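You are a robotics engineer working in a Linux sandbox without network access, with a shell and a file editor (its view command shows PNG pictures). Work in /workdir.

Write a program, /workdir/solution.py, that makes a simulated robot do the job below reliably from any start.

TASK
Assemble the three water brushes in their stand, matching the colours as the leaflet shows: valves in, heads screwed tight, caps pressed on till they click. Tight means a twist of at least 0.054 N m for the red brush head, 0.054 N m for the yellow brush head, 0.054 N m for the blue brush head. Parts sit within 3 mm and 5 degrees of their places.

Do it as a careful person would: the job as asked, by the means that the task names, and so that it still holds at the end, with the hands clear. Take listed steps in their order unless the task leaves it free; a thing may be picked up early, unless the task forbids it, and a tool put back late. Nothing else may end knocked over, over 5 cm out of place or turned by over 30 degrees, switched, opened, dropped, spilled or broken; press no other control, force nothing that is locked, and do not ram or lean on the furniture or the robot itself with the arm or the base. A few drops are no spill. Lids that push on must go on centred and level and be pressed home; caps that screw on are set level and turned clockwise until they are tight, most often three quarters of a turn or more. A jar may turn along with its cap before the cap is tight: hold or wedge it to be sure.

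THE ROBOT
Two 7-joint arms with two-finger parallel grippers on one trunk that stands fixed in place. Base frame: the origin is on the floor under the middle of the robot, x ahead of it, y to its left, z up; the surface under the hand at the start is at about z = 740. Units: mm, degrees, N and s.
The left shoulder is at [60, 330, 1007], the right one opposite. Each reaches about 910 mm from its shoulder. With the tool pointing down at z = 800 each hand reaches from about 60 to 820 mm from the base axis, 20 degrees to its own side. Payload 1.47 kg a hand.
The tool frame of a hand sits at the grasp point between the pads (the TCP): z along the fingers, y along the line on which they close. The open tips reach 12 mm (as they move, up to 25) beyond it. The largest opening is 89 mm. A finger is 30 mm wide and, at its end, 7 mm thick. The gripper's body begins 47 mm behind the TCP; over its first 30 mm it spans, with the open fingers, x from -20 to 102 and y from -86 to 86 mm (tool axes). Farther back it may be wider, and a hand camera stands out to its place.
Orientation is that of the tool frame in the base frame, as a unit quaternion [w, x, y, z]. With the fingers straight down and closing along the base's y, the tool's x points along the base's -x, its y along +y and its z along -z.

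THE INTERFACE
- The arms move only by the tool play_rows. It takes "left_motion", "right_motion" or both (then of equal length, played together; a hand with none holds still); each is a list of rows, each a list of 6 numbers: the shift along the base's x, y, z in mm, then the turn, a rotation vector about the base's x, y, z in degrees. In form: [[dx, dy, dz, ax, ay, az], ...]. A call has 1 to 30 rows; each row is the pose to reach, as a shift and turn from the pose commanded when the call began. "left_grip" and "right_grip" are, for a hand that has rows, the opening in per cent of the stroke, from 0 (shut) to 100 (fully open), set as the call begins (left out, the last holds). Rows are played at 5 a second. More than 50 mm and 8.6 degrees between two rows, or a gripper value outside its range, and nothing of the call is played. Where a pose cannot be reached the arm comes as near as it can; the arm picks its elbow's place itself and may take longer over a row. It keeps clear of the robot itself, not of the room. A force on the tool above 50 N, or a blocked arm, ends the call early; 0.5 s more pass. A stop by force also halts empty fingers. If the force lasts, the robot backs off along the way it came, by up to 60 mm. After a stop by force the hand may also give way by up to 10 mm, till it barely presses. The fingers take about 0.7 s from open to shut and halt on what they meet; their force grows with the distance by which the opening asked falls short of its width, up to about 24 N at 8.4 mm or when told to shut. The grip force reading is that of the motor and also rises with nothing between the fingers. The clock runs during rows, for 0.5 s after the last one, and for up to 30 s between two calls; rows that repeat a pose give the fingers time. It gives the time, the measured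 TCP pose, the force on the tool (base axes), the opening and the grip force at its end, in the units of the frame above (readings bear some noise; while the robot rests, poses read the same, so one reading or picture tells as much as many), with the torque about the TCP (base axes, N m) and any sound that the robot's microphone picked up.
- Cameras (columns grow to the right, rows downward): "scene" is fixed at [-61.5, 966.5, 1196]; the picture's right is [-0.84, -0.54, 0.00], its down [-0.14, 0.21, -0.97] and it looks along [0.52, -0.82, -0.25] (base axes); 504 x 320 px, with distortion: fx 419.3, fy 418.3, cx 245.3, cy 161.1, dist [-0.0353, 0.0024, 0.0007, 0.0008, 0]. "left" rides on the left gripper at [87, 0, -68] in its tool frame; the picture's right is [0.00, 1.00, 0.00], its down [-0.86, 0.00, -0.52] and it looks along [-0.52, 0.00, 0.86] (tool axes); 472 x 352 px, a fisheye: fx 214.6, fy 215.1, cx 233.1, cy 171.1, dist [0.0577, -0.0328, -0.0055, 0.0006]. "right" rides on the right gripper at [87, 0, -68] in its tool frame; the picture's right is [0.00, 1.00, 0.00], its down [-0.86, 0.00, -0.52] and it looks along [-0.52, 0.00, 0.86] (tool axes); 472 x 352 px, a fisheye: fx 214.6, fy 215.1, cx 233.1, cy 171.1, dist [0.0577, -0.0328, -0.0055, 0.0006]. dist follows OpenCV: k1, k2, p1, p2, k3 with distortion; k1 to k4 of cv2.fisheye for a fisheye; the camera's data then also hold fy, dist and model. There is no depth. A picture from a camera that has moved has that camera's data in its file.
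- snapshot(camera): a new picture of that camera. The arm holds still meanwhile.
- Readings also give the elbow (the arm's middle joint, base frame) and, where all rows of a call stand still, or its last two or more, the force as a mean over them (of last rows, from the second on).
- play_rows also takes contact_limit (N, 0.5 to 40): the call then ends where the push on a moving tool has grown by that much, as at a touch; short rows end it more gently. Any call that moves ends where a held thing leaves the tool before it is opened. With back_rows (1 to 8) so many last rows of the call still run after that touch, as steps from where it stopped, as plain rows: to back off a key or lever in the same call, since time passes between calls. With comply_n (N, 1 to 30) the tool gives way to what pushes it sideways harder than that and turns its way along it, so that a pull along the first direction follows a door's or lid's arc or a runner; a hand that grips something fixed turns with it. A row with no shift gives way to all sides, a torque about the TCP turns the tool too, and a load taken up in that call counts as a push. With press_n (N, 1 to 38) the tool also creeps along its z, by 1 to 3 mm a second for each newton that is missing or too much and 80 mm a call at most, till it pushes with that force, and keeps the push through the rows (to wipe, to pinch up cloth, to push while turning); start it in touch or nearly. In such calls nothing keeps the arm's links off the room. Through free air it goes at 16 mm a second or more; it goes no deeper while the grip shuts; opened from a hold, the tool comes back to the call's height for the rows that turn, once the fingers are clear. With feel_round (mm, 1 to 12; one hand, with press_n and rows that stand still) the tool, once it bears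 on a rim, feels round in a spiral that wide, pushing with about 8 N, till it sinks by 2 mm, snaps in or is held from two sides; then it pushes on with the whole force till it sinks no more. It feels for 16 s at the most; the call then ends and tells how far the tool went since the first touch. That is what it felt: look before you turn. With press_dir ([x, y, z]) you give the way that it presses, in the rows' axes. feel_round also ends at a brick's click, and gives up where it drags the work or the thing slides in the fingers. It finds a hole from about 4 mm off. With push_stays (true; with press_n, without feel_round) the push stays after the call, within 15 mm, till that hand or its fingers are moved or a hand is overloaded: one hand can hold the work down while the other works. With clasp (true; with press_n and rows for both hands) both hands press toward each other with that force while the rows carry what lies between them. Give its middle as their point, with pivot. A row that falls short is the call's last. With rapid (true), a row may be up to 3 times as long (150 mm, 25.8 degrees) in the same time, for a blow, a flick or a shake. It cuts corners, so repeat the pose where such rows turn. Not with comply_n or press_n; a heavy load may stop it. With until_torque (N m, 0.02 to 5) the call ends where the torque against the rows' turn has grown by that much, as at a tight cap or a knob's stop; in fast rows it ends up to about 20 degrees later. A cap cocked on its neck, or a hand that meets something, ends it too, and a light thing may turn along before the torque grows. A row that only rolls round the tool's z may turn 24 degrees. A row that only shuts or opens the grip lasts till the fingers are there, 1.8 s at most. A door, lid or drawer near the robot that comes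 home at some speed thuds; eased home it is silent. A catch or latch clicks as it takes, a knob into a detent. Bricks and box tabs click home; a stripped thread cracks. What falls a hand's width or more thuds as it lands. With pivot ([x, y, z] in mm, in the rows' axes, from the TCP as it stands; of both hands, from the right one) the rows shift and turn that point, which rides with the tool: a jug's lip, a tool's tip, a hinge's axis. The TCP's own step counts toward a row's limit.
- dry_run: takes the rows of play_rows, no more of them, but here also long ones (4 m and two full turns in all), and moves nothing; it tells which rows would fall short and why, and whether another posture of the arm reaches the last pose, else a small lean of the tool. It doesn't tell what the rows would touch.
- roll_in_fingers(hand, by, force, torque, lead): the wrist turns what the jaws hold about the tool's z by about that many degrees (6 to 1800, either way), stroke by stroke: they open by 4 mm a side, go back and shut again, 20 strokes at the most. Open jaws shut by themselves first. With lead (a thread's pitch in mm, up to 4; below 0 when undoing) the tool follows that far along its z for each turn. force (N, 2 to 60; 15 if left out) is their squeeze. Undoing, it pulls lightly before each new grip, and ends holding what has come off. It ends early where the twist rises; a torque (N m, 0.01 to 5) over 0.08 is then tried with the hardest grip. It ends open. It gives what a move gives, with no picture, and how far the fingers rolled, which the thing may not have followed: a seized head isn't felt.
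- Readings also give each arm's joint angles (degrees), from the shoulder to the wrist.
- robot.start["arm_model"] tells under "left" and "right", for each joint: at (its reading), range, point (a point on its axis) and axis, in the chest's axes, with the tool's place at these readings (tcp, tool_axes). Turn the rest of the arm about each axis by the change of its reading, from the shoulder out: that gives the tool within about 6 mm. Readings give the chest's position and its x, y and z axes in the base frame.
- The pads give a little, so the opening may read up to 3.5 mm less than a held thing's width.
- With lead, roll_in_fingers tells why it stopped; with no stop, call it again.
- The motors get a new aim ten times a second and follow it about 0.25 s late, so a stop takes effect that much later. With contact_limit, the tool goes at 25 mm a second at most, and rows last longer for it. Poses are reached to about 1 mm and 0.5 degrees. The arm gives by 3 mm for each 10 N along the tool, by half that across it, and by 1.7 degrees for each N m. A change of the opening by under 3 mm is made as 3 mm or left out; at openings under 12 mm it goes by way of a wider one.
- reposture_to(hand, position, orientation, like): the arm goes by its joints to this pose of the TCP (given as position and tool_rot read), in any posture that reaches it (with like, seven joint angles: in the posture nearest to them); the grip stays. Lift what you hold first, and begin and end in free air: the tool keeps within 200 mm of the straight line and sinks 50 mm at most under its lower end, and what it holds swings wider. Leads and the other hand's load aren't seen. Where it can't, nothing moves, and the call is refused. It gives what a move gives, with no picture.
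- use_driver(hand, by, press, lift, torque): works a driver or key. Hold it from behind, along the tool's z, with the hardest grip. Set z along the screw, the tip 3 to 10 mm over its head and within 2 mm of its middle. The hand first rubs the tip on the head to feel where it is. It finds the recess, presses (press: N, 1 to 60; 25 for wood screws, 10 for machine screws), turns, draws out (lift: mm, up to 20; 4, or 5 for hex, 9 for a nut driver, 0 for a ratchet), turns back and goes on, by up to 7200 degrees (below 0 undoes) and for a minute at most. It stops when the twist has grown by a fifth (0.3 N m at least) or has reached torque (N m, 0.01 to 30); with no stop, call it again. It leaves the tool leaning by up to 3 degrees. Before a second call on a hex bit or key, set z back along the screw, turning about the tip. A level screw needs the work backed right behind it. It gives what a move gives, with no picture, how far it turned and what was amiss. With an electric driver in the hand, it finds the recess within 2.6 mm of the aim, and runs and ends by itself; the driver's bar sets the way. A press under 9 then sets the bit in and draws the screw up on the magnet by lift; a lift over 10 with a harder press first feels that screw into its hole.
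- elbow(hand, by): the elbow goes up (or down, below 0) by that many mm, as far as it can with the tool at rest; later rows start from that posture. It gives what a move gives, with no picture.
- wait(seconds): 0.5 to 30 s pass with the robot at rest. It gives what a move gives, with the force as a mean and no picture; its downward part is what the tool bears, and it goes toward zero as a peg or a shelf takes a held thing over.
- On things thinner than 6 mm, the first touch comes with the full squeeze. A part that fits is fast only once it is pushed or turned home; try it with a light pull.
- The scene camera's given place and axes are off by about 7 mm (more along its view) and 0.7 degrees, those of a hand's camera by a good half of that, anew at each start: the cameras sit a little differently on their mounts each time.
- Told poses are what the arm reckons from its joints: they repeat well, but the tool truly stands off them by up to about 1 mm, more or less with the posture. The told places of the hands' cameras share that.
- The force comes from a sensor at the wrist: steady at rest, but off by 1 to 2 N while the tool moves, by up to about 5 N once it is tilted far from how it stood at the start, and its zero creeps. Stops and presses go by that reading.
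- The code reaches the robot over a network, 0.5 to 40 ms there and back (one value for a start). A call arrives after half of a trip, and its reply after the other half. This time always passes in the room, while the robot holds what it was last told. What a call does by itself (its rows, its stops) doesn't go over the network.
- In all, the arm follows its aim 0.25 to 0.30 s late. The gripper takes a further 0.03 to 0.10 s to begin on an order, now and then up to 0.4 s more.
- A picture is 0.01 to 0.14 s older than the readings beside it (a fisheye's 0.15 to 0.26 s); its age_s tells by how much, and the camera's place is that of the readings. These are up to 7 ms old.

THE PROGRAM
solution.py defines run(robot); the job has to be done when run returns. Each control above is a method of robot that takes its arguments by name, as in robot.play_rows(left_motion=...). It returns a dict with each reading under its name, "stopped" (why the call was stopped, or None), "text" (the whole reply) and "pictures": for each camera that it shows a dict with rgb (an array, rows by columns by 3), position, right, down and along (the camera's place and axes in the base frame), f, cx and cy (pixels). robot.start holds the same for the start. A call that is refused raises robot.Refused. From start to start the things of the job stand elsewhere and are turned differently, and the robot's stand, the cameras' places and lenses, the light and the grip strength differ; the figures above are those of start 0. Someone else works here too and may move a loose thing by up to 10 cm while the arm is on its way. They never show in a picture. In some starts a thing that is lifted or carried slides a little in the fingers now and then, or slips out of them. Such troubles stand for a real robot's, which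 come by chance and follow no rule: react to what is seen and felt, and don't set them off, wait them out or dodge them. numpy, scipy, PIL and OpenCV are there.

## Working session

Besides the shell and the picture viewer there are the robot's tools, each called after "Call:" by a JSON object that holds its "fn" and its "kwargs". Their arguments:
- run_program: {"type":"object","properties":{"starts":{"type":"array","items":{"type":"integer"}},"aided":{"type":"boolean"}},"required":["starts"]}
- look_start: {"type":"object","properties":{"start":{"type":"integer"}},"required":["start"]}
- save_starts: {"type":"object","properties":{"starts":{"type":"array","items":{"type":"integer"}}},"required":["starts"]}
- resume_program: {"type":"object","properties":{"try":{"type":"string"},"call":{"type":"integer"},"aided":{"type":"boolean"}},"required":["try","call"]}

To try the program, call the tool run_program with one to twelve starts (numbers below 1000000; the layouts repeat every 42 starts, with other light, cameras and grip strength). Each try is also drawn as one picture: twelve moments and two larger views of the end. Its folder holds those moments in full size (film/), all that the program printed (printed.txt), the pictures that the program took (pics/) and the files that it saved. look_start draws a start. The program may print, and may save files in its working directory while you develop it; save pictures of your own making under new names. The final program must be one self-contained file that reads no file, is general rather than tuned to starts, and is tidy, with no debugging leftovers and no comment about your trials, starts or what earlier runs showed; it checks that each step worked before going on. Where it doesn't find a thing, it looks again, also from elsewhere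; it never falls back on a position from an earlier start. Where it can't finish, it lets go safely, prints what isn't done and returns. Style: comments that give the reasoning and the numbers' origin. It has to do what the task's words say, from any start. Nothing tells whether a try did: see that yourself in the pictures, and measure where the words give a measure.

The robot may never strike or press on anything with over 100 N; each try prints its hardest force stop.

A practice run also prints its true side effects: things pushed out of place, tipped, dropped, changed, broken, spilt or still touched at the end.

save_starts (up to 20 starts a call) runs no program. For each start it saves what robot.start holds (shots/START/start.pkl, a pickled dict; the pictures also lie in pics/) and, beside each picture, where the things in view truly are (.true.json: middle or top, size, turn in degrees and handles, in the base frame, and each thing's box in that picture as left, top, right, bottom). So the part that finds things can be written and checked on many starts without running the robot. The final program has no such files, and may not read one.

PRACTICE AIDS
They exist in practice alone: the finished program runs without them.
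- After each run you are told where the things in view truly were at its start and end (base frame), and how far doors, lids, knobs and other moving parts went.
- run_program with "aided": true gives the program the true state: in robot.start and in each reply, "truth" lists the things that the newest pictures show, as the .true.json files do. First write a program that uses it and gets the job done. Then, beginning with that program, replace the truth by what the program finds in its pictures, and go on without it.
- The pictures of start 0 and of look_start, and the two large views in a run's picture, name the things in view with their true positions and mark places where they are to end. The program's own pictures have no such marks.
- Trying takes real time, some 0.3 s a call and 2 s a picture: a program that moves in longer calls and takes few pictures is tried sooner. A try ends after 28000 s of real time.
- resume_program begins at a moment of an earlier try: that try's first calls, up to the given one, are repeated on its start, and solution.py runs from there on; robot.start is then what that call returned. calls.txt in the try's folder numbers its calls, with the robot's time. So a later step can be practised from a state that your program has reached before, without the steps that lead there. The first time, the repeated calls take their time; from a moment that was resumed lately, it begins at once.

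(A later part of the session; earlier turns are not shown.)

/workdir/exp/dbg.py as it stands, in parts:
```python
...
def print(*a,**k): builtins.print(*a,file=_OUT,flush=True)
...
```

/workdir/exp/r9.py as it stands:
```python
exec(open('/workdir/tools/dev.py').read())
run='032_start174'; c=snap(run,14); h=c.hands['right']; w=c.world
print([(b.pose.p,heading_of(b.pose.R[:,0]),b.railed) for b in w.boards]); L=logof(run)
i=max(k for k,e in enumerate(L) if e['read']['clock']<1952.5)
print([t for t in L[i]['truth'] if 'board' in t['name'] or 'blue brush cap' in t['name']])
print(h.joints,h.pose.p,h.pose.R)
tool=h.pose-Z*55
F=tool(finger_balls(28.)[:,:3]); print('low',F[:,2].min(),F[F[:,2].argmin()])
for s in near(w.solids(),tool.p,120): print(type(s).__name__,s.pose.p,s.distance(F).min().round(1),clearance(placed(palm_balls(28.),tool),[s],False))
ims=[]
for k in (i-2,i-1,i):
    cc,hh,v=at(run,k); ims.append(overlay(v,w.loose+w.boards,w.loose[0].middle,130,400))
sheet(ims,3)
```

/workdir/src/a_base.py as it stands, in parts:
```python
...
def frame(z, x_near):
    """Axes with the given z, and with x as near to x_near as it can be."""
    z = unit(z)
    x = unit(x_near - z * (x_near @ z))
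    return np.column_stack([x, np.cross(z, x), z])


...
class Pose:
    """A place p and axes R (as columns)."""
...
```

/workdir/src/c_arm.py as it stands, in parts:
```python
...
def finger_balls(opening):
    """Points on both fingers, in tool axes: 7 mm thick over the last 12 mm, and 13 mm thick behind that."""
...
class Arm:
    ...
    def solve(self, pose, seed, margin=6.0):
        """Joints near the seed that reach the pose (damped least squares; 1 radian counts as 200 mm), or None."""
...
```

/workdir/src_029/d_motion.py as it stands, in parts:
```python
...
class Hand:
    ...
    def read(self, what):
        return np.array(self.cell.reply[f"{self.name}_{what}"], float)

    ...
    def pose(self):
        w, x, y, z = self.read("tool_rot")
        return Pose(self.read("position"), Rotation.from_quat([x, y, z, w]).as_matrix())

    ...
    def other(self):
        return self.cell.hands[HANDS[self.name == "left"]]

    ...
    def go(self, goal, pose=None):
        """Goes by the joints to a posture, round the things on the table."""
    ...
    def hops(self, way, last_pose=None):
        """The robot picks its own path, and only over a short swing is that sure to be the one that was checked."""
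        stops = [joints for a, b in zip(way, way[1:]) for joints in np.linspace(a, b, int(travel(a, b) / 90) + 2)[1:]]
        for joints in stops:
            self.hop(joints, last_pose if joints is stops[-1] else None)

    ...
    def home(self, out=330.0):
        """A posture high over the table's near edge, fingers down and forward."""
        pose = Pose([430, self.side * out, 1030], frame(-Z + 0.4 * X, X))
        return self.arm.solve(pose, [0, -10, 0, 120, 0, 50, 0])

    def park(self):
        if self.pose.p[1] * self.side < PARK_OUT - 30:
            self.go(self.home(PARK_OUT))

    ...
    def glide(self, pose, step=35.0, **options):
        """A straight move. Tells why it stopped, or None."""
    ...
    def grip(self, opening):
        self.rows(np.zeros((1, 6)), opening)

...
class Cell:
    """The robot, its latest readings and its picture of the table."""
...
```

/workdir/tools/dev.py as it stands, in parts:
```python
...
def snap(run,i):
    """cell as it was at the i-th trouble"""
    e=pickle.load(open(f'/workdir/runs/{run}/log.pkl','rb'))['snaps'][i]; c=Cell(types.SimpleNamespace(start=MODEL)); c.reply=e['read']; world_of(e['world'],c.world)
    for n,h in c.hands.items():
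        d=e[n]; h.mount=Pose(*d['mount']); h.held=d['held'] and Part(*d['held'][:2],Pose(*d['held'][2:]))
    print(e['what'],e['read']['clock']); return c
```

```bash
cd /workdir; cat src/d_motion.py; cat tools/dev.py; cat exp/dbg.py; cat exp/inject2.py
```

```text
# ---------------------------------------------------------------- moving

# The hand camera in tool axes as designed; each run measures how it really sits.
CAMERA = Pose([86.5, 0, -67.7], frame([-0.516, 0, 0.857], Y))
TRUNK = np.array([[-50.0, 0, 1007, 100]])   # a ball round its top, which a forearm that comes from behind would meet
PARK_OUT = 520.0   # an idle hand waits this far to its own side, clear of everything the other one does


class Hand:
    """One arm with its gripper and camera."""

    def __init__(self, cell, name):
        self.cell, self.name = cell, name
        self.side = 1 if name == "left" else -1
        start = cell.robot.start
        self.arm = Arm(start["arm_model"][name], np.array(start["chest position"]))
        self.mount = Pose(np.zeros(3), np.eye(3))   # the camera's true pose in its told pose
        self.white = np.ones(3)                     # the table's colour in this camera
        self.held = None                            # the part in the fingers, in tool axes
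        self.asked = self.pose

    def read(self, what):
        return np.array(self.cell.reply[f"{self.name}_{what}"], float)

    @property
    def pose(self):
        w, x, y, z = self.read("tool_rot")
        return Pose(self.read("position"), Rotation.from_quat([x, y, z, w]).as_matrix())

    @property
    def joints(self):
        return self.read("joint angles")

    @property
    def opening(self):
        return float(self.read("width"))

    @property
    def other(self):
        return self.cell.hands[HANDS[self.name == "left"]]

    def tool_balls(self, opening=None):
        opening = self.opening if opening is None else opening
        balls = [finger_balls(opening)[::5], palm_balls(opening)]
        return np.vstack(balls + ([self.held.balls()] if self.held else []))

    def room(self, joints, solids, tool_balls):
        """The least gap of the whole arm to the table's things, to the other arm, to its own hand and to the trunk."""
        links, tool = self.arm.balls(joints), placed(tool_balls, self.arm.chain(joints)[0])
        other = np.vstack([self.other.arm.balls(self.other.joints), placed(palm_balls(STROKE), self.other.pose)])
        mine = np.vstack([links, tool[tool[:, 3] > 12]])
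        return min(clearance(np.vstack([links, tool]), solids), gap(mine, other) - 40,
                   gap(tool[::2], links[:6]), gap(links[:-1], TRUNK))

    def posture(self, pose, solids, near=None, need=8.0, opening=None, tool_balls=None):
        """The cheapest clear posture for a pose as (cost, joints), or None."""
        near = self.joints if near is None else near
        balls = self.tool_balls(opening) if tool_balls is None else tool_balls
        found = [(travel(near, joints) + self.arm.strain(joints), joints) for joints in self.arm.postures(pose, near)]
        for cost, joints in sorted(found, key=lambda option: option[0]):
            if self.room(joints, solids, balls) >= need:
                return cost, joints
        return None

    def raised(self, joints, by, solids):
        """The roomiest posture that has the tool so much higher, or drawn inward as well; None if there is none."""
        tool, balls = self.arm.chain(joints)[0], self.tool_balls()
        inward = unit(self.arm.points[0] + 330 * X + Y * self.side * 60 - tool.p) * [1, 1, 0]
        options = [self.arm.solve(tool + by * step, joints) for step in (Z, Z + inward, 0.3 * Z + inward)]
        return max((option for option in options if option is not None), key=lambda option: self.room(option, solids, balls), default=None)

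    def tightest(self, way, solids):
        """Where a way lacks room the most, as (lack, leg, joints), or None if it is clear."""
        balls, lacks = self.tool_balls(), []
        ends = [(self.room(end, solids, balls), end) for end in (way[0], way[-1])]
        for leg, (a, b) in enumerate(zip(way, way[1:])):
            for joints in np.linspace(a, b, int(np.abs(b - a).max() / 3) + 3)[1:-1]:
                # 30 mm of room on the way; near an end, no more than that end has, plus a little per degree.
                need = min(30, *(room - 3 + 0.3 * np.abs(joints - end).max() for room, end in ends))
                lacks.append((need - self.room(joints, solids, balls), leg, joints))
        worst = max(lacks, key=lambda lack: lack[0])
        return worst if worst[0] > 0 else None

    def route(self, goal, solids):
        """Postures to pass on the way to the goal. It is raised wherever it is tight; where that doesn't do, the hand
        rises first and comes down last."""
        for lift in (0, 60, 130):
            lifted = [self.raised(end, lift, solids) for end in (self.joints, goal) if lift]
            way = [self.joints, *(joints for joints in lifted if joints is not None), goal]
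            for _ in range(5 if lift else 3):
                tight = self.tightest(way, solids)
                if tight is None:
                    return way
                lack, leg, joints = tight
                joints = self.raised(joints, lack + 35, solids)
                if joints is None:
                    break
                way.insert(leg + 1, joints)
        raise Trouble(f"the {self.name} hand finds no clear way")

    def go(self, goal, pose=None):
        """Goes by the joints to a posture, round the things on the table."""
        solids = self.cell.world.solids()
        try:
            way = self.route(goal, solids)
        except Trouble:
            self.hops(self.route(self.home(), solids))
            way = self.route(goal, solids)
        self.hops(way, pose)

    def hops(self, way, last_pose=None):
        """The robot picks its own path, and only over a short swing is that sure to be the one that was checked."""
        stops = [joints for a, b in zip(way, way[1:]) for joints in np.linspace(a, b, int(travel(a, b) / 90) + 2)[1:]]
        for joints in stops:
            self.hop(joints, last_pose if joints is stops[-1] else None)

    def hop(self, goal, pose=None, depth=0):
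        """The robot refuses a swing that sags or bulges much; halves of the same swing do neither."""
        pose = pose or self.arm.chain(goal)[0]
        x, y, z, w = Rotation.from_matrix(pose.R).as_quat().tolist()
        try:
            self.cell.call("reposture_to", hand=self.name, position=pose.p.tolist(), orientation=[w, x, y, z], like=goal.tolist())
            self.asked = pose
        except self.cell.robot.Refused:
            if depth == 3:
                self.glide(pose)
            else:
                self.hop((self.joints + goal) / 2, None, depth + 1)
                self.hop(goal, pose, depth + 1)
        if np.linalg.norm(self.pose.p - pose.p) > 12:
            self.glide(self.pose + 25 * unit(unit(self.pose.p - pose.p) + 1.5 * Z))   # off whatever it may be leaning on
            raise Trouble(f"the {self.name} hand was held up on its way")
        if np.linalg.norm(self.read("elbow") - self.arm.chain(goal)[1][3]) > 60:
            raise Trouble(f"the {self.name} arm took another posture than the one that was checked")

    def home(self, out=330.0):
        """A posture high over the table's near edge, fingers down and forward."""
        pose = Pose([430, self.side * out, 1030], frame(-Z + 0.4 * X, X))
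        return self.arm.solve(pose, [0, -10, 0, 120, 0, 50, 0])

    def park(self):
        if self.pose.p[1] * self.side < PARK_OUT - 30:
            self.go(self.home(PARK_OUT))

    def rows(self, rows, opening=None, **options):
        """Plays rows and tells why they stopped, or None."""
        options[f"{self.name}_motion"] = np.asarray(rows, float).tolist()
        if opening is not None:
            options[f"{self.name}_grip"] = float(np.clip(100 * opening / STROKE, 0, 100))
        return self.cell.call("play_rows", **options)["stopped"]

    @property
    def aim(self):
        """The pose that rows count from. It is the one last asked for, which the arm misses by some 0.5 mm, anew
        for each pose; where the arm is far from that, it was stopped and counts from where it is."""
        now = self.pose
        on_course = np.linalg.norm(self.asked.p - now.p) < 1.8 and np.linalg.norm(turn_between(self.asked.R, now.R)) < 1.5
        return self.asked if on_course else now

    def glide(self, pose, step=35.0, **options):
        """A straight move. Tells why it stopped, or None."""
        while True:
            start = self.aim
            move = np.r_[pose.p - start.p, turn_between(start.R, pose.R)]
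            count = int(max(np.linalg.norm(move[:3]) / step, np.linalg.norm(move[3:]) / 8)) + 1
            stopped = self.rows([move * (i + 1) / count for i in range(count)][:30], **options)
            # After a touch the robot counts from the line, as far along as the tool got.
            share = (self.pose.p - start.p) @ move[:3] / (move[:3] @ move[:3] + 1e-6) if stopped else min(30 / count, 1)
            self.asked = start.toward(pose, share)
            if stopped or count <= 30:
                return stopped

    def spin(self, middle, to, step=22.0, **options):
        """Turns the tool about the vertical to so many degrees clockwise from the middle pose. Tells why it stopped,
        or None."""
        by = to + turn_between(middle.R, self.aim.R)[2]
        count = int(abs(by) / (step if middle.axis[2] < -0.999 else 8)) + 1   # only a pure roll may have longer rows
        self.asked = middle.spun(to)
        # The last row comes twice, since the wrist lags behind.
        return self.rows([[0, 0, 0, 0, 0, -by * min(i + 1, count) / count] for i in range(count + 1)], **options)

    def grip(self, opening):
        self.rows(np.zeros((1, 6)), opening)

    def reach(self, pose, solids=None):
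        """Goes to a pose by whatever way is clear."""
        found = self.posture(pose, self.cell.world.solids() if solids is None else solids, need=3)
        if found is None:
            raise Trouble(f"the {self.name} hand can't reach its place")
        self.go(found[1], pose)

    def picture(self):
        """A picture is up to 0.26 s older than the readings, so the arm rests for it first. Every picture also shows
        how a held part sits by now."""
        self.cell.call("wait", seconds=0.5)
        view = View(self.cell.robot.snapshot(camera=self.name)["pictures"][self.name], self)
        if holding(self):
            self.held = sight_held(self.held, view)
            view.cover([(view.tool @ self.held.pose)(vertices) for vertices, _ in self.held.pieces()])
        return view

    def viewpoint(self, target, eyes):
        """The cheapest clear (joints, pose) that has the target in sight from one of the given camera places."""
        solids, now, balls = self.cell.world.solids(), self.pose, self.tool_balls()
        options = []
        for rank, eye in enumerate(eyes):
            ray, cost = unit(target - eye), 30 * rank + self.cell.whim(120)
            # The fingers hide the picture's lower third, so the target goes in its middle or up to 26 degrees higher.
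            for roll, high in itertools.product(range(0, 360, 30), (0, 13, 26)):
                R = frame(ray, X + 0.01 * Y) @ turn(Z, roll) @ turn(X, -high)
                pose = Pose(eye, R) @ CAMERA.inverse()
                if pose.axis[2] < -0.4 and self.arm.may_reach(pose) and clearance(placed(balls, pose), solids) >= 15:
                    outward = unit((pose.p - self.arm.points[0]) * [1, 1, 0])
                    awkward = angle(pose.axis, 0.3 * outward - Z) + 0.15 * angle(pose.R[:, 0], outward)
                    options.append((cost + awkward + 0.5 * np.linalg.norm(turn_between(now.R, pose.R)), pose))
        reached = []
        for cost, pose in sorted(options, key=lambda option: option[0])[:25]:
            found = len(reached) < 4 and self.posture(pose, solids, need=15)
            if found:
                reached.append((cost + 0.2 * found[0], found[1], pose))
        return min(reached, key=lambda option: option[0])[1:] if reached else None

    def look(self, target, eyes):
        found = self.viewpoint(target, eyes)
        if found is None:
            raise Trouble(f"the {self.name} hand finds no place to look from")
        self.go(*found)
        return self.picture().without_stand()


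def gap(balls, others):
    apart = np.linalg.norm(balls[:, None, :3] - others[None, :, :3], axis=2)
    return float((apart - balls[:, None, 3] - others[None, :, 3]).min())


def travel(a, b):
    """The cost of going between two postures; the last joint only spins the hand, so it counts less."""
    return float(np.linalg.norm((a - b) * [1, 1, 1, 1, 1, 1, 0.6]))


class Cell:
    """The robot, its latest readings and its picture of the table."""

    def __init__(self, robot):
        self.robot, self.reply, self.world = robot, robot.start, World()
        self.hands = {name: Hand(self, name) for name in HANDS}
        self.clicks = 0     # heard so far
        self.setbacks = 0   # since the work last got further than ever
        self.chance = np.random.default_rng(0)

    def call(self, what, **arguments):
        self.reply = getattr(self.robot, what)(**arguments)
        self.clicks += any(line.startswith("heard") and ("snap" in line or "click" in line) for line in self.reply["text"].splitlines())
        return self.reply

    def whim(self, size):
        """A random cost that comes in after a setback, so that the same choice isn't made over and over."""
        return self.chance.uniform(0, size) * min(self.setbacks / 2, 1)

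    def nearest_first(self, point):
        return sorted(self.hands.values(), key=lambda hand: -hand.side * point[1])
# offline harness: loads src/*.py and rebuilds Views from logged pictures
import glob,pickle,sys,time,types
for f in sorted(glob.glob('/workdir/src/*.py')): exec(compile(open(f).read(),f,'exec'))
np.set_printoptions(precision=2,suppress=True,linewidth=200)
MODEL=pickle.load(open('/workdir/shots/0/start.pkl','rb'))
def load(run):
    d=pickle.load(open(f'/workdir/runs/{run}/log.pkl','rb')); log=d['log'] if isinstance(d,dict) else d
    cell=Cell(types.SimpleNamespace(start=MODEL)); views=[]
    for e in log:
        cell.reply=e['read']; v=View(e['pic'],cell.hands[e['cam']]); v.tag=e['tag']; v.cam=e['cam']; v.read=e['read']; views.append(v)
    for h in cell.hands.values():
        vs=[v for v in views if v.hand is h and v.tag=='survey'] or [v for v in views if v.hand is h]
        if vs:
            px=np.concatenate([v.rgb[20:200:4,100:380:4].reshape(-1,3) for v in vs]).astype(float); px=px[(px.max(1)<250)&(px.max(1)>70)]
            h.white=3*np.median(px/px.sum(1,keepdims=True),0)
    return cell,views,(d.get('truth') if isinstance(d,dict) else None)
def sheet(ims,cols,out='/workdir/v/a.png',scale=1):
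    ims=[np.ascontiguousarray(np.clip(i,0,255).astype(np.uint8)) for i in ims]; ims=[np.dstack([i]*3) if i.ndim==2 else i for i in ims]
    h=max(i.shape[0] for i in ims); w=max(i.shape[1] for i in ims); M=np.zeros(((len(ims)+cols-1)//cols*h,cols*w,3),np.uint8)
    for k,i in enumerate(ims): M[k//cols*h:k//cols*h+i.shape[0],k%cols*w:k%cols*w+i.shape[1]]=i
    if scale!=1: M=cv2.resize(M,None,fx=scale,fy=scale,interpolation=cv2.INTER_AREA if scale<1 else cv2.INTER_CUBIC)
    cv2.imwrite(out,M[...,::-1])
def false(v):
    m=lambda n:v.map(n)[...,None]
    a=m('red')*[255,0,0]+m('yellow')*[255,255,0]+m('blue')*[0,80,255]+m('wood')*[70,40,0]+m('dark')*[255,255,255]
    return np.clip(a,0,255)*(0.5+0.5*m('free'))+(1-m('free'))*[0,60,0]
def overlay(v,things,centre,size,px=300,edge=True):
    ray=unit(centre-v.pose.p); R=frame(ray,v.pose.R[:,0]); g=(np.arange(px)+.5)/px*size-size/2
    P=centre+g[None,:,None]*R[:,0]+g[:,None,None]*R[:,1]; uv=v.project(P).astype(np.float32)
    im=cv2.remap(v.map('rgb'),uv,None,cv2.INTER_CUBIC); im=np.ascontiguousarray(np.clip(im*min(2,200/np.percentile(im,98)),0,255).astype(np.uint8))
    for t in things:
        pieces,pose=(t.pieces(),t.pose) if hasattr(t,'pose') else t
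        pts=pose(outline(pieces,pose,v)[0]); d=(pts-v.pose.p)@R; q=d[:,:2]/d[:,2:]*np.linalg.norm(centre-v.pose.p); q=(q/size+.5)*px-.5
        for a in q: cv2.circle(im,tuple((a*16).round().astype(int).tolist()),12,(0,255,0),-1,cv2.LINE_AA,4)
    return im
def label(im,t):
    im=np.ascontiguousarray(np.clip(im,0,255).astype(np.uint8)); cv2.putText(im,t,(3,12),0,0.42,(255,0,255),1); return im
def tfind(T,name): return [t for t in T if name in t['name'] and 'centre' in t]
def prepare(run,boards=True):
    c,V,T=load(run); w=c.world; sv=[v for v in V if v.tag=='survey']
    for h in c.hands.values():
        own=[v for v in sv if v.hand is h][:3]; h.white=table_colour(own); assert find_stand(w,own)
        h.ok=calibrate(h,own,[v for v in V if v.hand is h and v.tag=='calib'][:4])
    if boards: w.boards=find_boards(sv); w.leaflet=find_leaflet(sv)
    return c,V,T
def ortho(v,pose,w,h,res,step=10):
    gx,gy=np.arange(-w/2,w/2,res)+res/2,np.arange(-h/2,h/2,res)+res/2
    P=pose(np.dstack([*np.meshgrid(gx,-gy),np.zeros((len(gy),len(gx)))])); im=cv2.remap(v.map('rgb'),v.project(P).astype(np.float32),None,cv2.INTER_CUBIC)
    im=np.ascontiguousarray(np.clip(im*min(2.5,215/np.percentile(im,97)),0,255).astype(np.uint8))
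    if step:
        for x in np.arange(-(w//2//step)*step,w/2,step):
            for y in np.arange(-(h//2//step)*step,h/2,step): cv2.circle(im,(int((x+w/2)/res),int((y+h/2)/res)),2 if x%50==0 and y%50==0 else 1,(0,255,0) if x and y else (255,0,255),-1)
    return im
ALL=[(k,c) for k in('barrel','head','cap') for c in COLOURS]+[('valve',None)]*3
def compare(p,T):
    ts=[t for t in T if 'centre' in t and p.kind in t['name'] and (p.colour or '') in t['name']]
    if not ts: return 'no truth'
    L={'red':58,'yellow':60,'blue':63}[p.colour] if p.kind=='head' else LENGTH[p.kind]; m=p.pose(L/2*Z)
    t=min(ts,key=lambda t:np.linalg.norm(m-t['centre'])); tilt=angle(p.pose.axis,Z); dy=(heading_of(p.pose.axis)-t['yaw']-90+90)%180-90
    return f"err {m-t['centre']} tilt {tilt:.0f}/{t['tilt']} dyaw {dy if 10<t['tilt']<170 else 0:.1f}"
def world_of(d,w=None):
    w=w or World(); P=lambda p:None if p is None else Pose(*p)
    w.stand=P(d['stand']); w.slots=d['slots']; w.leaflet=P(d['leaflet']); w.boards=[Board(Pose(p,R),r) for p,R,r in d['boards']]
    w.loose=[Part(k,cc,Pose(p,R)) for k,cc,p,R in d['loose']]; w.clutter=[Solid(Pose(e[0],np.eye(3)),e[1]) if len(e)==2 else Heap(Plan([],TABLE+10,e[2]),np.unpackbits(e[0])[:e[1][0]*e[1][1]].reshape(e[1])>0) for e in d['clutter']]
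    if 'built' in d: w.built={k:list(v) for k,v in d['built'].items()}; w.fast=set(d['fast']) if 'fast' in d else {('head',c) for c in d['tight']}
    return w
_logs={}
def logof(run):
    if run not in _logs: _logs.clear(); _logs[run]=pickle.load(open(f'/workdir/runs/{run}/log.pkl','rb'))['log']
    return _logs[run]
def at(run,i):
    """(cell, hand, view) as they were at picture i"""
    e=logof(run)[i] if isinstance(run,str) else run; c=Cell(types.SimpleNamespace(start=MODEL)); c.reply=e['read']; world_of(e['world'],c.world); h=c.hands[e['cam']]
    h.mount=Pose(*e['mount']); h.white=e['white']; h.held=e['held'] and Part(*e['held'][:2],Pose(*e['held'][2:]))
    v=View(e['pic'],h); v.truth=e['truth']; v.tag=e['tag']; return c,h,v
def setq(c,h,q):
    t=h.arm.chain(q)[0]; r=dict(c.reply); n=h.name
    r[n+'_joint angles']=list(q); r[n+'_position']=list(t.p); x,y,z,w=Rotation.from_matrix(t.R).as_quat(); r[n+'_tool_rot']=[w,x,y,z]; c.reply=r
def describe(g):
    t=g.held.pose.inverse(); tip=t([0,0,tip_depth(WIDTH[g.held.kind])]); a=g.held.pose.axis
    return f"pitch {angle(a,-Z):.0f} side {np.sign(a[0]+1e-6):.0f} tip {tip[1:]} open {g.opening} merit {g.merit:.2f} tilt {angle(g.tool.axis,-Z):.0f}"
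def snap(run,i):
    """cell as it was at the i-th trouble"""
    e=pickle.load(open(f'/workdir/runs/{run}/log.pkl','rb'))['snaps'][i]; c=Cell(types.SimpleNamespace(start=MODEL)); c.reply=e['read']; world_of(e['world'],c.world)
    for n,h in c.hands.items():
        d=e[n]; h.mount=Pose(*d['mount']); h.held=d['held'] and Part(*d['held'][:2],Pose(*d['held'][2:]))
    print(e['what'],e['read']['clock']); return c


# ---- dev hooks
import pickle, time, os, traceback
np.set_printoptions(precision=2,suppress=True,linewidth=200)
import builtins
_OUT=open('trace.txt','w')
def print(*a,**k): builtins.print(*a,file=_OUT,flush=True)
LOG=[]; TAG=['survey']; T={}; LAST=[None]; CELL=[None]
START=int(os.getcwd().split('start')[-1]) if 'start' in os.getcwd() else -1
def dump_world(w):
    P=lambda p:None if p is None else (p.p,p.R)
    return dict(stand=P(w.stand),slots=dict(w.slots),leaflet=P(w.leaflet),boards=[(b.pose.p,b.pose.R,b.railed) for b in w.boards],loose=[(p.kind,p.colour,p.pose.p,p.pose.R) for p in w.loose],clutter=[(np.packbits(s.outside<0),s.outside.shape,s.step) for s in w.clutter],built={k:list(v) for k,v in w.built.items()},fast=set(w.fast))
_V=View.__init__
def _init(s,pic,hand):
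    import sys
    _V(s,pic,hand); h=hand.held; f=sys._getframe(1); names=[]
    while f: names.append(f.f_code.co_name); f=f.f_back
    tag='calib' if 'circle_stand' in names else 'survey' if 'survey' in names else [n for n in names if n not in('picture','look','wrapped','<listcomp>','take_aim','come_down')][0]
    LOG.append(dict(tag=tag,cam=hand.name,pic=pic,read={k:v for k,v in hand.cell.reply.items() if k not in('pictures','truth','text')},truth=LAST[0],
        held=h and (h.kind,h.colour,h.pose.p,h.pose.R),mount=(hand.mount.p,hand.mount.R),white=hand.white,world=dump_world(hand.cell.world)))
    print(f'  pic {len(LOG)-1} {tag} t={hand.cell.reply["clock"]}')
View.__init__=_init
_C=Cell.__init__
def _cinit(s,robot):
    class R:
        def __getattr__(s,k):
            f=getattr(robot,k)
            if not callable(f) or k=='Refused': return f
            def g(**a):
                r=f(**a)
                x=' | '.join(l for l in r.get('text','').split('\n') if l and not l.startswith(('left_','right_','chest','clock','stops so')) and 'joints allow' not in l and not l.startswith('hardest'))
                if x and k!='snapshot' and 'truth' not in x and 'changed by as much' not in x and 'torque grew' not in x or 'heard' in x: print('     >',k,r.get('clock'),x.replace('the force on the tool changed by as much as was asked; the commanded pose now lies on the row\'s line, as far along as the tool got','touch')[:300])
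                return r
            return g
        def snapshot(s,**k):
            r=robot.snapshot(**k); LAST[0]=r.get('truth')
            for t in r.get('truth',[]):
                if 'centre' in t: T[t['name'],tuple(t['centre'])]=t
            return r
    _C(s,R()); CELL[0]=s
Cell.__init__=_cinit
def truth(*keys):
    r=CELL[0].robot.snapshot(camera='scene')
    for t in r.get('truth',[]):
        if all(k in t['name'] for k in keys): print('    truth',{k:v for k,v in t.items() if k not in('box','size')})
def describe(g):
    t=g.held.pose.inverse(); tip=t([0,0,tip_depth(WIDTH[g.held.kind])]); a=g.held.pose.axis
    return f"pitch {angle(a,-Z):.0f} side {np.sign(a[0]+1e-6):.0f} tip {tip[1:]} open {g.opening} merit {g.merit:.2f} tilt {angle(g.tool.axis,-Z):.0f}"
SNAPS=[]; HOPS=[]
def save(): pickle.dump(dict(log=LOG,truth=list(T.values()),snaps=SNAPS,hops=HOPS),open('log.pkl','wb'))
def _tinit(s,what):
    Exception.__init__(s,what); c=CELL[0]
    e=dict(what=what,read={k:v for k,v in c.reply.items() if k not in('pictures','truth','text')},world=dump_world(c.world),truth=LAST[0])
    for n,h in c.hands.items(): e[n]=dict(mount=(h.mount.p,h.mount.R),held=h.held and (h.held.kind,h.held.colour,h.held.pose.p,h.held.pose.R),goal=getattr(h,'goal',None))
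    SNAPS.append(e); print(f'  snap {len(SNAPS)-1} t={c.reply["clock"]}',what)
Trouble.__init__=_tinit
_R=Hand.route
def _route(s,goal,solids):
    s.goal=goal; return _R(s,goal,solids)
Hand.route=_route
_H=Hand.hop
def _hop(s,goal,pose=None,depth=0):
    a=s.joints; t=s.cell.reply['clock']
    try: _H(s,goal,pose,depth)
    finally:
        HOPS.append((s.name,t,s.cell.reply['clock'],a,goal,s.joints,depth))
        if np.abs(s.joints-goal).max()>20: print('     > hop off',a.round(),goal.round(),s.joints.round())
Hand.hop=_hop


def _wrap(name,after=None,before=None):
    f=globals()[name]
    def wrapped(*a,**k):
        if before: before(*a,**k)
        r=f(*a,**k)
        if after: after(r,*a,**k)
        return r
    globals()[name]=wrapped
def _caller(n=3):
    import sys
    f=sys._getframe(n); return f.f_code.co_name
def _clock(): return CELL[0].reply['clock']
def _near_truth(p):
    ts=[t for t in (LAST[0] or []) if 'centre' in t and p.kind in t['name'] and (p.colour or '') in t['name']]
    if not ts: return ''
    L={'red':58,'yellow':60,'blue':63}[p.colour] if p.kind=='head' else LENGTH[p.kind]; m=p.pose(L/2*Z)
    t=min(ts,key=lambda t:np.linalg.norm(m-t['centre'])); return f"err {(m-t['centre']).round(1)} tilt {angle(p.pose.axis,Z):.0f}/{t['tilt']}"
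_fit=fit
def fit(*a,**k):
    r=_fit(*a,**k); c=_caller(2)
    if c in('sight_brush','come_down'): print(f'     {c} fit {r[1]:.2f}',r[0].p.round(1))
    return r
_wrap('best_fit',lambda r,*a,**k:_caller()=='sight_brush' and print(f'     brush {r[1]:.2f}',r[0](102*Z).round(1)))
def _sh(r,held,view):
    s=_fit(r.pieces(),view.tool@r.pose,[view],np.zeros(6),reach=1.5)[1]
    print(f'     held {s:.2f}',held.pose.local(r.middle).round(1)-MIDDLE[r.kind]*Z,f'{angle(held.pose.axis,r.pose.axis):.1f}',_near_truth(r.at(view.tool@r.pose)))
_wrap('sight_held',_sh)
_wrap('examine',lambda r,h,p:print('   examined',p,p.middle.round(1),p.pose.axis,_near_truth(p)),lambda h,p:print(f'EXAMINE {p} {h.name} t={_clock()}',p.middle.round()))
_wrap('pick',lambda r,h,*a:print('   picked w',h.opening),lambda h,p,g,j:print(f'PICK {p} {h.name} t={_clock()}',describe(g)))
_wrap('plan_shove',lambda r,h,p:print(f'SHOVE {p} {h.name} t={_clock()}',r and (r[1].p,r[1].axis,r[1].R[:,1],r[2])))
_wrap('put',None,lambda h,c:print(f'PUT {h.held} {c} t={_clock()}'))
_wrap('feel_in',lambda r,h,home,k:print('   in',r),lambda h,home,k:print('   home',home.p.round(1)))
_wrap('lay_down',None,lambda h:print(f'LAY {h.held} t={_clock()}'))
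_wrap('press',None,lambda h,k,c:print(f'PRESS {k} {c} t={_clock()}'))
_wrap('screw',None,lambda h,c:print(f'SCREW {c} t={_clock()}'))
_wrap('get_over',lambda r,h,c,*a:print('   over',r[0].name,r[1].p.round(1),f'lean {angle(r[1].axis,-Z):.0f}',[(t['name'].split()[-1],t['centre'],t['tilt']) for t in LAST[0] or [] if 'centre' in t and np.linalg.norm(np.array(t['centre'][:2])-r[1].p[:2])<20 and t['centre'][2]>790]))
_wrap('take_stock',lambda r,c,*a:print('STOCK',_clock(),'stand',c.world.stand.p.round(),'boards',len(c.world.boards),'clutter',len(c.world.clutter),[f'{p} {p.middle.round()}' for p in c.world.loose]))
_wrap('calibrate',lambda r,h,*a:print('   calib',h.name,r,h.mount.p))
_G=Hand.glide
def _glide(s,pose,*a,**k):
    r=_G(s,pose,*a,**k)
    if r: print(f'     touch {_caller(2)} lim {k.get("contact_limit")} at',s.pose.p.round(1),'short',(s.pose.p-pose.p).round(1),'F',s.read('wrist_force'),'w',s.opening)
    return r
Hand.glide=_glide
_GR=Hand.grip
def _grip(s,o):
    _GR(s,o)
    if _caller(2) in('pick','take_out') and o==0: print('     shut',s.opening)
Hand.grip=_grip
_S=Hand.spin
def _spin(s,m,to,*a,**k):
    r=_S(s,m,to,*a,**k)
    if to not in(-110,-60,-45): _OUT.write(f' [{to:.0f}{"!" if r else ""} {s.read("torque")[2]:.2f}]')
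    return r
Hand.spin=_spin
_run=run
def run(robot):
    t0=time.time(); c0=time.process_time()
    try: _run(robot)
    except Exception: print(traceback.format_exc()); builtins.print(traceback.format_exc()[-200:])
    finally:
        save(); w=CELL[0].world; print('END',_clock(),'real',round(time.time()-t0),'cpu',round(time.process_time()-c0))
        builtins.print(len(w.fast),'fast; clock',_clock(),'real',round(time.time()-t0),'cpu',round(time.process_time()-c0))


# ---- fault injection: every first hold on a valve is refused, so that it is laid down
_MODE={164:'tip',166:'tip',168:'tip',170:'slant',171:'slant',172:'slant_tip'}.get(START)
_N=[0]
if _MODE:
    _hs=holding_square
    def holding_square(hand):
        if hand.held.kind=='valve':
            _N[0]+=1
            if _N[0]%2 and _N[0]<6: return False
        return _hs(hand)
    _ld=lay_down
    def lay_down(hand):
        s=hand.cell.setbacks
        if 'tip' in _MODE: hand.cell.setbacks=2
        try: return _ld(hand)
        finally: hand.cell.setbacks=s
    _gr=grasps
    def grasps(world,part,to_put=True):
        g=_gr(world,part,to_put)
        if 'slant' in _MODE and part.kind=='valve' and part.pose.axis[2]>0.9:
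            g=[x for x in g if angle(x.held.pose.axis,-Z)>30 and x.held.pose.axis[0]>0] or g
        return g
```

```bash
cd /workdir; grep -n "SHOVE blue\|PICK blue cap\|EXAMINE blue cap\|touch shove\|touch come_down\|examined blue cap\|snap " runs/032_start174/trace.txt | cut -c1-230 | head -70; export OMP_NUM_THREADS=1; python exp/r9.py
```

```text
17:  snap 0 t=89.0 the right hand can't reach its place
18:  snap 1 t=89.0 the right hand can't reach its place
19:  snap 2 t=89.0 the right hand can't reach its place
20:  snap 3 t=89.0 the right hand can't reach its place
23:  snap 4 t=98.7 the right hand can't reach its place
24:  snap 5 t=98.7 the right hand can't reach its place
25:  snap 6 t=98.7 the right hand can't reach its place
26:  snap 7 t=98.7 the right hand can't reach its place
300:  snap 8 t=1159.1 the yellow cap isn't between the fingers
309:EXAMINE blue cap right t=1188.7 [ 919. -200.  749.]
312:   examined blue cap [ 919.2 -200.3  751.2] [ 0.08 -1.    0.  ] err [ 2.2 -1.3  1.2] tilt 90/90
313:SHOVE blue cap right t=1214.3 (array([ 923.58, -195.35,  780.97]), array([ 0.82,  0.12, -0.56]), array([ 0.25, -0.95,  0.16]), array([-0.94, -0.34,  0.  ]))
316:     touch shove lim 4 at [ 911.5 -198.3  784.1] short [25.5 10.6  3.1] F [ 0.8 -0.6 -0.2] w 0.0
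317:EXAMINE blue cap right t=1238.2 [ 907. -203.  751.]
320:   examined blue cap [ 914.5 -201.1  750.7] [ 0.09 -1.    0.  ] err [ 1.5 -1.1  0.7] tilt 90/90
321:SHOVE blue cap right t=1253.0 (array([ 918.46, -195.89,  781.85]), array([ 0.73,  0.11, -0.67]), array([ 0.28, -0.95,  0.15]), array([-0.94, -0.35,  0.  ]))
324:     touch shove lim 4 at [ 912.6 -198.2  784.2] short [31.7 11.6  2.3] F [2.  0.2 1. ] w 0.0
325:EXAMINE blue cap right t=1272.2 [ 909. -203.  751.]
328:   examined blue cap [ 911.7 -201.9  750.5] [ 0.09 -1.    0.  ] err [ 1.7 -0.9  0.5] tilt 90/90
329:SHOVE blue cap right t=1285.3 (array([ 915.61, -196.6 ,  781.61]), array([ 0.73,  0.11, -0.67]), array([ 0.28, -0.95,  0.15]), array([-0.94, -0.35,  0.  ]))
332:     touch shove lim 4 at [ 905.  -198.3  786.2] short [26.9 12.3  4.6] F [ 1.4 -0.6  0.6] w 0.0
333:EXAMINE blue cap right t=1306.4 [ 901. -204.  750.]
336:   examined blue cap [ 907.7 -202.5  750.9] [ 0.1  -0.99  0.  ] err [ 1.7 -0.5  0.9] tilt 90/90
337:SHOVE blue cap right t=1320.9 (array([ 916.64, -200.81,  775.72]), array([ 0.73,  0.11, -0.67]), array([0.67, 0.05, 0.74]), array([-0.99, -0.1 ,  0.  ]))
340:     touch shove lim 4 at [ 905.6 -202.1  779.8] short [28.8  2.8  4.1] F [ 1.  -0.7 -0.7] w 0.0
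341:  snap 9 t=1341.6 the fingers find no hold on the blue cap
370:     > play_rows 1424.1 heard: snap | stopped in row 20 (left hand): touch
372:EXAMINE blue cap right t=1425.1 [ 897. -204.  751.]
375:   examined blue cap [ 904.  -203.2  751.9] [ 0.08 -1.   -0.  ] err [ 2.  -1.2  1.9] tilt 90/90
376:SHOVE blue cap right t=1450.4 (array([ 916.87, -195.93,  780.61]), array([ 0.73,  0.11, -0.67]), array([-0.53, -0.52, -0.67]), array([-0.82, -0.57,  0.  ]))
379:     touch shove lim 4 at [ 895.4 -211.1  782.2] short [11.5  7.5  1.6] F [ 1.2 -1.8  1.3] w 0.0
380:EXAMINE blue cap right t=1483.8 [ 883. -218.  752.]
383:   examined blue cap [ 900.  -207.3  752. ] [ 0.09 -1.   -0.  ] err [ 2.  -1.3  2. ] tilt 90/90
384:SHOVE blue cap right t=1502.5 (array([ 917.04, -197.19,  772.59]), array([ 0.74,  0.11, -0.67]), array([ 0.28, -0.95,  0.15]), array([-0.94, -0.35,  0.  ]))
387:     touch shove lim 4 at [ 900.5 -202.5  776.6] short [21.   8.5  4. ] F [ 1.4 -0.5  0.5] w 0.0
388:EXAMINE blue cap right t=1533.0 [ 883. -213.  752.]
391:   examined blue cap [ 889.2 -209.5  751.6] [ 0.1 -1.  -0. ] err [ 2.2 -1.5  1.6] tilt 90/90
392:SHOVE blue cap right t=1549.1 (array([ 911.09, -206.44,  765.94]), array([ 0.74,  0.11, -0.67]), array([-0.67, -0.05, -0.74]), array([-1. , -0.1,  0. ]))
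395:     touch shove lim 4 at [ 898.5 -207.9  769.5] short [27.2  2.5  3.6] F [ 1.5 -0.6  0.3] w 0.0
396:EXAMINE blue cap right t=1577.1 [ 877. -211.  752.]
399:   examined blue cap [ 885.2 -209.1  751.2] [ 0.09 -1.    0.  ] err [ 1.2 -1.1  1.2] tilt 90/90
400:SHOVE blue cap right t=1595.0 (array([ 906.01, -204.16,  767.26]), array([ 0.74,  0.11, -0.67]), array([-0.62, -0.3 , -0.73]), array([-0.94, -0.35,  0.  ]))
403:     touch shove lim 4 at [ 893.8 -207.9  770.9] short [25.3 10.2  3.6] F [ 0.9 -0.1  0.6] w 0.0
404:  snap 10 t=1624.2 the fingers find no hold on the blue cap
434:     > play_rows 1702.2 heard: snap | stopped in row 16 (left hand): touch
436:EXAMINE blue cap right t=1703.3 [ 873. -213.  751.]
439:   examined blue cap [ 879.9 -210.2  751.4] [ 0.09 -1.   -0.  ] err [ 1.9 -1.2  1.4] tilt 90/90
440:SHOVE blue cap right t=1723.4 (array([ 899.02, -197.74,  769.72]), array([ 0.74,  0.11, -0.67]), array([-0.52, -0.54, -0.66]), array([-0.82, -0.58,  0.  ]))
443:     touch shove lim 4 at [ 886.8 -207.5  771.8] short [20.4 13.4  2.1] F [ 2.  -1.7  1.7] w 0.0
444:EXAMINE blue cap right t=1745.0 [ 868. -220.  751.]
447:   examined blue cap [ 875.3 -212.9  751.3] [ 0.11 -0.99 -0.  ] err [ 2.3 -0.9  1.3] tilt 90/90
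448:SHOVE blue cap right t=1758.8 (array([ 894.13, -199.66,  769.76]), array([ 0.74,  0.11, -0.67]), array([-0.52, -0.55, -0.65]), array([-0.8 , -0.59,  0.  ]))
451:     touch shove lim 4 at [ 876.2 -212.5  772.2] short [14.2 10.9  2.4] F [ 0.9 -1.8  0.6] w 0.0
452:EXAMINE blue cap right t=1780.6 [ 857. -226.  751.]
455:   examined blue cap [ 861.1 -217.1  750.2] [ 0.11 -0.99  0.  ] err [ 1.1 -2.1  0.2] tilt 90/90
456:PICK blue cap right t=1790.1 pitch 90 side 1 tip [-1.5 30. ] open 23.0 merit 0.70 tilt 22
459:     touch come_down lim 3 at [ 853.1 -223.6  777.3] short [ 0.2 -0.1  5.4] F [ 0.6 -1.3  0.8] w 22.9
460:  snap 11 t=1803.5 the fingers met something on their way down to the blue cap
462:EXAMINE blue cap right t=1803.5 [ 861. -217.  750.]
465:   examined blue cap [ 861.3 -216.2  750.8] [ 0.11 -0.99  0.  ] err [ 1.3 -1.2  0.8] tilt 90/90
466:PICK blue cap right t=1812.5 pitch 90 side 1 tip [-1.5 30. ] open 28.0 merit 0.84 tilt 22
469:     touch come_down lim 3 at [ 853.4 -222.8  778. ] short [ 0.3 -0.2  5.4] F [ 0.9 -1.3  0.9] w 28.1
470:  snap 12 t=1825.6 the fingers met something on their way down to the blue cap
472:EXAMINE blue cap right t=1825.6 [ 861. -216.  751.]
475:   examined blue cap [ 861.4 -216.8  751.1] [ 0.1  -0.99  0.  ] err [ 1.4 -1.8  1.1] tilt 90/90
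476:PICK blue cap right t=1835.5 pitch 90 side 1 tip [-1.5 30. ] open 23.0 merit 0.77 tilt 22
479:     touch come_down lim 3 at [ 853.7 -223.3  777.2] short [ 0.5 -0.1  4.3] F [ 1.2 -1.2  0.3] w 22.9
480:  snap 13 t=1850.4 the fingers met something on their way down to the blue cap
497:EXAMINE blue cap right t=1920.4 [ 863. -216.  748.]
500:   examined blue cap [ 861.8 -216.3  751.1] [ 0.11 -0.99  0.  ] err [ 1.8 -1.3  1.1] tilt 90/90
the fingers met something on their way down to the blue cap 1952.5
[(array([ 737.92, -181.87,  749.  ]), -179.63757228484673, False), (array([717.41, 273.16, 749.  ]), -20.360187943474408, True)]
[{'name': 'blue brush cap', 'centre': [860.0, -215.0, 750.0], 'size': [20.0, 20.0, 49.0], 'yaw': -173.0, 'tilt': 90, 'foot_top_z': [736.0, 764.0]}, {'name': 'water brush parts board', 'centre': [736.0, -180.0, 748.0], 'size': [200.0, 200.0, 17.0], 'yaw': -90.0, 'tilt': 0, 'foot_top_z': [740.0, 757.0]}]
[10.9 67.1 -7.5 43.2  7.8 48.2 88.8] [ 853.3 -222.5  827.4] [[ 0.11 -0.92  0.37]
 [-0.99 -0.1   0.04]
 [ 0.   -0.37 -0.93]]
low 741.5587676790308 [ 841.4  -208.83  741.56]
Solid [ 737.92 -181.87  729.  ] 1.1 28.540260485450233
Solid [ 787.53 -120.55  753.  ] 92.0 60.0
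Solid [ 787.91 -181.55  753.  ] 42.2 46.22886876887148
Solid [ 788.3  -242.55  753.  ] 35.4 28.49644918613179
Solid [ 861.82 -216.29  751.07] 3.9 39.78522802305102
Solid [992.43  38.71 856.64] 36.5 55.7475747902176
```

```bash
cd /workdir; cat src/c_arm.py | sed -n 1,60p; cat > exp/probe174.py <<'EOF'


def run(robot):
    cell = Cell(robot); h = cell.hands['right']
    R = np.array([[0.11,-0.92,0.37],[-0.99,-0.1,0.04],[0,-0.37,-0.93]]); R = frame(R[:,2], R[:,0])
    print(R.round(2))
    q = np.array([10.9,67.1,-7.5,43.2,7.8,48.2,88.8])
    h.other.park(); h.go(h.home())
    hov = Pose([853.3,-222.5,827.4], R)
    h.hops([h.joints, h.arm.solve(hov + 120*Z - 80*X, q)])
    h.hops([h.joints, h.arm.solve(hov, q)], hov)
    for op, dx in ((28,0),(23,0),(28,3),(28,6),(28,12),(28,-4),(28,-8)):
        h.grip(op)
        h.glide(hov + dx*X); h.glide(hov + dx*X - 37*Z)
        t = h.glide(hov + dx*X - 64*Z, step=2.0, contact_limit=3)
        low = h.pose(finger_balls(float(op))[:, :3]); low = low[low[:,2].argmin()]
        print(op, dx, bool(t), h.pose.p.round(1), low.round(1), h.read('wrist_force'), h.read('torque'))
        h.glide(hov + dx*X)
EOF
grep -n "^def frame" -A6 src/a_base.py; ./build.sh exp/probe174.py
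```

```text
# ---------------------------------------------------------------- the robot's shape and joints

STROKE = 88.8
FINGER_HALF_WIDTH = 15.0


def tip_depth(opening):
    """How far the fingertips reach beyond the TCP: they swing on 55 mm links, 12 mm when open and 25 at most."""
    return np.sqrt(55.0 ** 2 - (opening / 2 - 9) ** 2) - 30


@functools.lru_cache
def finger_balls(opening):
    """Points on both fingers, in tool axes: 7 mm thick over the last 12 mm, and 13 mm thick behind that."""
    across = np.linspace(-FINGER_HALF_WIDTH, FINGER_HALF_WIDTH, 9)
    outline = [(0, 0), (3.5, 0), (7, 0), (0, 6), (7, 6), (0, 12), (7, 12), (13, 12), (0, 20), (13, 20),
               (0, 30), (13, 30), (0, 45), (13, 45)]
    return np.array([(x, side * (opening / 2 + out), tip_depth(opening) - back, 0)
                     for x in across for side in (-1, 1) for out, back in outline])


@functools.lru_cache
def palm_balls(opening):
    """The rest of the hand, as the other hand's camera shows it: knuckles, body, a box on its back, the camera."""
    tip = tip_depth(opening)
    balls = [(x, side * (opening / 2 + out), tip - back, 9) for side in (-1, 1)
             for x, out, back in ((0, 16, 52), (0, 28, 63), (0, 38, 70), (0, 46, 75), (-8, 7, 58), (8, 7, 58))]
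    balls += [(x, y, -63, 14) for x in (-12, 12) for y in (-42, -21, 0, 21, 42)]
    balls += [(0, y, z, r) for y in (-26, 0, 26) for z, r in ((-85, 31), (-115, 36), (-150, 39))]
    balls += [(-46, y, z, 18) for y in (-9, 9) for z in (-100, -120)]
    balls += [(96, 0, -88, 24), (68, 0, -110, 12), (0, 0, -190, 56), (0, 0, -245, 48)]
    return np.array(balls, float)


def finger_boxes(opening):
    """Corners of the convex pieces that hide part of the hand's own picture: tips, fingers, knuckles and links."""
    tip, half = tip_depth(opening), opening / 2
    spans = [((-15, 15), (half, half + 7), (tip - 12, tip)), ((-15, 15), (half, half + 13), (tip - 48, tip - 12)),
             ((-18, 18), (half, half + 19), (tip - 64, tip - 46)), ((-9, 9), (half, half + 34), (tip - 80, tip - 55)),
             ((-9, 9), (half, half + 58), (tip - 85, tip - 68))]
    return [grid(*span) * [1, side, 1] for span in spans for side in (-1, 1)]


def placed(balls, pose):
    return np.column_stack([pose(balls[:, :3]), balls[:, 3]])


class Arm:
    """Forward and inverse kinematics from the robot's own description of its joints."""

    def __init__(self, model, chest):
        self.at, self.range = np.array(model["at"]), np.array(model["range"])
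        self.range[5, 0] += 11   # near the wrist's backward limit, the robot would pick a posture of its own
        self.points, self.axes = np.array(model["point"]) + chest, unit(model["axis"])
        self.tool = Pose(np.array(model["tcp"]) + chest,
                         Rotation.from_matrix(np.array(model["tool_axes"]).T).as_matrix())

    def chain(self, joints):
        """The tool's pose, and each joint's point and axis."""
        R, shift, points, axes = np.eye(3), np.zeros(3), np.empty((7, 3)), np.empty((7, 3))
78:def frame(z, x_near):
79-    """Axes with the given z, and with x as near to x_near as it can be."""
80-    z = unit(z)
81-    x = unit(x_near - z * (x_near @ z))
82-    return np.column_stack([x, np.cross(z, x), z])
83-
84-
2220 solution.py
```

Call:
{"fn": "run_program", "kwargs": {"starts": [174], "aided": true}}

```text
start 174: the program ran to its end; ended at 57 s after 42 calls; force stops 0; side effects: none; picture: runs/033_start174/film.png
truly, at the start (base frame, mm): water brush stand middle [675.0, 48.0, 758.0], turned -160.0 degrees; red water brush barrel middle [669.0, 225.0, 768.0], turned -110.0 degrees; flow valve middle [829.0, 348.0, 751.0], turned 138.0 degrees; yellow water brush barrel middle [712.0, 341.0, 768.0], turned -110.0 degrees; flow valve middle [775.0, 357.0, 760.0], turned 97.0 degrees; blue water brush barrel middle [690.0, 283.0, 768.0], turned -110.0 degrees; flow valve middle [736.0, 191.0, 760.0], turned 171.0 degrees; red brush head middle [694.0, -276.0, 759.0], turned -41.0 degrees; red brush cap middle [732.0, -121.0, 759.0], turned -45.0 degrees; yellow brush head middle [640.0, -143.0, 759.0], turned -53.0 degrees; yellow brush cap middle [668.0, -212.0, 759.0], turned -41.0 degrees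; blue brush head middle [738.0, -170.0, 759.0], turned -66.0 degrees; blue brush cap middle [917.0, -199.0, 750.0], turned 4.0 degrees; water brush parts board middle [717.0, 273.0, 751.0], turned -110.0 degrees; water brush parts board middle [735.0, -180.0, 748.0], turned -90.0 degrees
truly, at the end (base frame, mm): water brush stand middle [675.0, 48.0, 758.0], turned -160.0 degrees; red water brush barrel middle [669.0, 225.0, 768.0], turned -110.0 degrees; flow valve middle [829.0, 348.0, 751.0], turned 138.0 degrees; yellow water brush barrel middle [712.0, 341.0, 768.0], turned -110.0 degrees; flow valve middle [775.0, 357.0, 760.0], turned 97.0 degrees; blue water brush barrel middle [690.0, 283.0, 768.0], turned -110.0 degrees; flow valve middle [736.0, 191.0, 760.0], turned 171.0 degrees; red brush head middle [690.0, -277.0, 759.0], turned -137.0 degrees; red brush cap middle [732.0, -123.0, 759.0], turned -45.0 degrees; yellow brush head middle [640.0, -144.0, 759.0], turned -45.0 degrees; yellow brush cap middle [667.0, -213.0, 759.0], turned -41.0 degrees; blue brush head middle [736.0, -172.0, 759.0], turned -81.0 degrees; blue brush cap middle [917.0, -199.0, 750.0], turned 4.0 degrees; water brush parts board middle [733.0, -180.0, 748.0], turned -90.0 degrees; water brush leaflet middle [981.0, 39.0, 873.0], turned -90.0 degrees; red painting shirt middle [662.0, -487.0, 762.0], its own corners (two of the hem, then the upper outer ends) [[642.0, -529.0, 741.0], [677.0, -494.0, 762.0], [596.0, -571.0, 743.0], [737.0, -519.0, 741.0]], the middle of its top edge [584.0, -387.0, 744.0], 24% lying open
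[[ 0.11 -0.92  0.37]
 [-0.99 -0.1   0.04]
 [ 0.   -0.37 -0.93]]
28 0 True [ 853.1 -222.3  778. ] [ 844.5 -238.3  747.2] [-0.3 -0.2  0.8] [0.03 0.01 0.01]
23 0 True [ 853.  -222.6  777. ] [ 846.7 -238.3  747. ] [0.1 0.1 0.1] [-0.02  0.   -0.02]
28 3 True [ 856.1 -222.5  775.1] [ 847.5 -238.5  744.3] [ 0.   0.2 -0.2] [-0.03 -0.01 -0.02]
28 6 True [ 859.3 -222.4  773. ] [ 850.7 -238.4  742.2] [-0.4  0.   0. ] [ 0.03 -0.03  0.01]
28 12 True [ 863.1 -222.5  773. ] [ 854.5 -238.5  742.2] [-0.1  0.4  0.3] [-0.04  0.02 -0.01]
28 -4 True [ 850.1 -222.4  778. ] [ 838.2 -208.8  747.1] [0.  0.1 0.8] [-0.04  0.06 -0.02]
28 -8 True [ 845.6 -222.7  781.7] [ 836.8 -238.7  750.9] [0.  0.2 0.2] [-0.03 -0.01 -0.02]
```

```bash
cd /workdir; grep -l "met something" runs/0{2[4-9],3[0-2]}_*/trace.txt runs/029_*/printed.txt 2>/dev/null | while read f; do echo $f $(grep -c "snap.*met something" $f); grep -h -B4 "snap.*met something" $f | grep "PICK\|SHOVE\|touch" | head -2 | cut -c1-200; done; ls runs | grep -c "^02[4-9]\|^03[0-2]"
```

```text
runs/024_start26/trace.txt 5
PICK red barrel left t=521.9 pitch 70 side 1 tip [-5.25 64.  ] open 29.0 merit 1.29 tilt 20
     touch come_down lim 3 at [601.  215.7 788.7] short [0.3 0.5 2.7] F [-0.2 -0.2  0.7] w 28.8
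runs/025_start32/trace.txt 1
PICK valve left t=379.9 pitch 0 side 1 tip [ 0. 11.] open 20.4 merit 1.07 tilt 0
     touch come_down lim 3 at [574.6 287.4 778.2] short [ 0.1 -0.1  1.9] F [0.2 0.9 0.4] w 20.0
runs/027_start143/trace.txt 1
PICK valve left t=569.0 pitch 0 side 1 tip [-0. 11.] open 20.4 merit 1.06 tilt 0
     touch come_down lim 3 at [683.9 335.8 779.2] short [ 0.5 -0.2  3.2] F [ 0.4 -0.2  0.9] w 20.1
runs/027_start145/trace.txt 2
PICK valve left t=692.5 pitch 90 side 1 tip [-2.25 26.  ] open 20.4 merit 0.71 tilt 0
     touch come_down lim 3 at [642.5 213.6 779. ] short [-0.2  0.3  1.6] F [-0.6 -0.4  0.4] w 20.0
runs/027_start148/trace.txt 1
PICK yellow cap right t=3003.7 pitch 0 side 1 tip [0. 8.] open 28.0 merit 1.31 tilt 13
     touch come_down lim 3 at [ 418.7 -161.6  816.4] short [ 0.3  0.1 43.1] F [ 0.8 -0.1 -0.1] w 27.9
runs/032_start174/trace.txt 12
PICK blue cap right t=1790.1 pitch 90 side 1 tip [-1.5 30. ] open 23.0 merit 0.70 tilt 22
     touch come_down lim 3 at [ 853.1 -223.6  777.3] short [ 0.2 -0.1  5.4] F [ 0.6 -1.3  0.8] w 22.9
runs/029_start171/printed.txt 0
95
```

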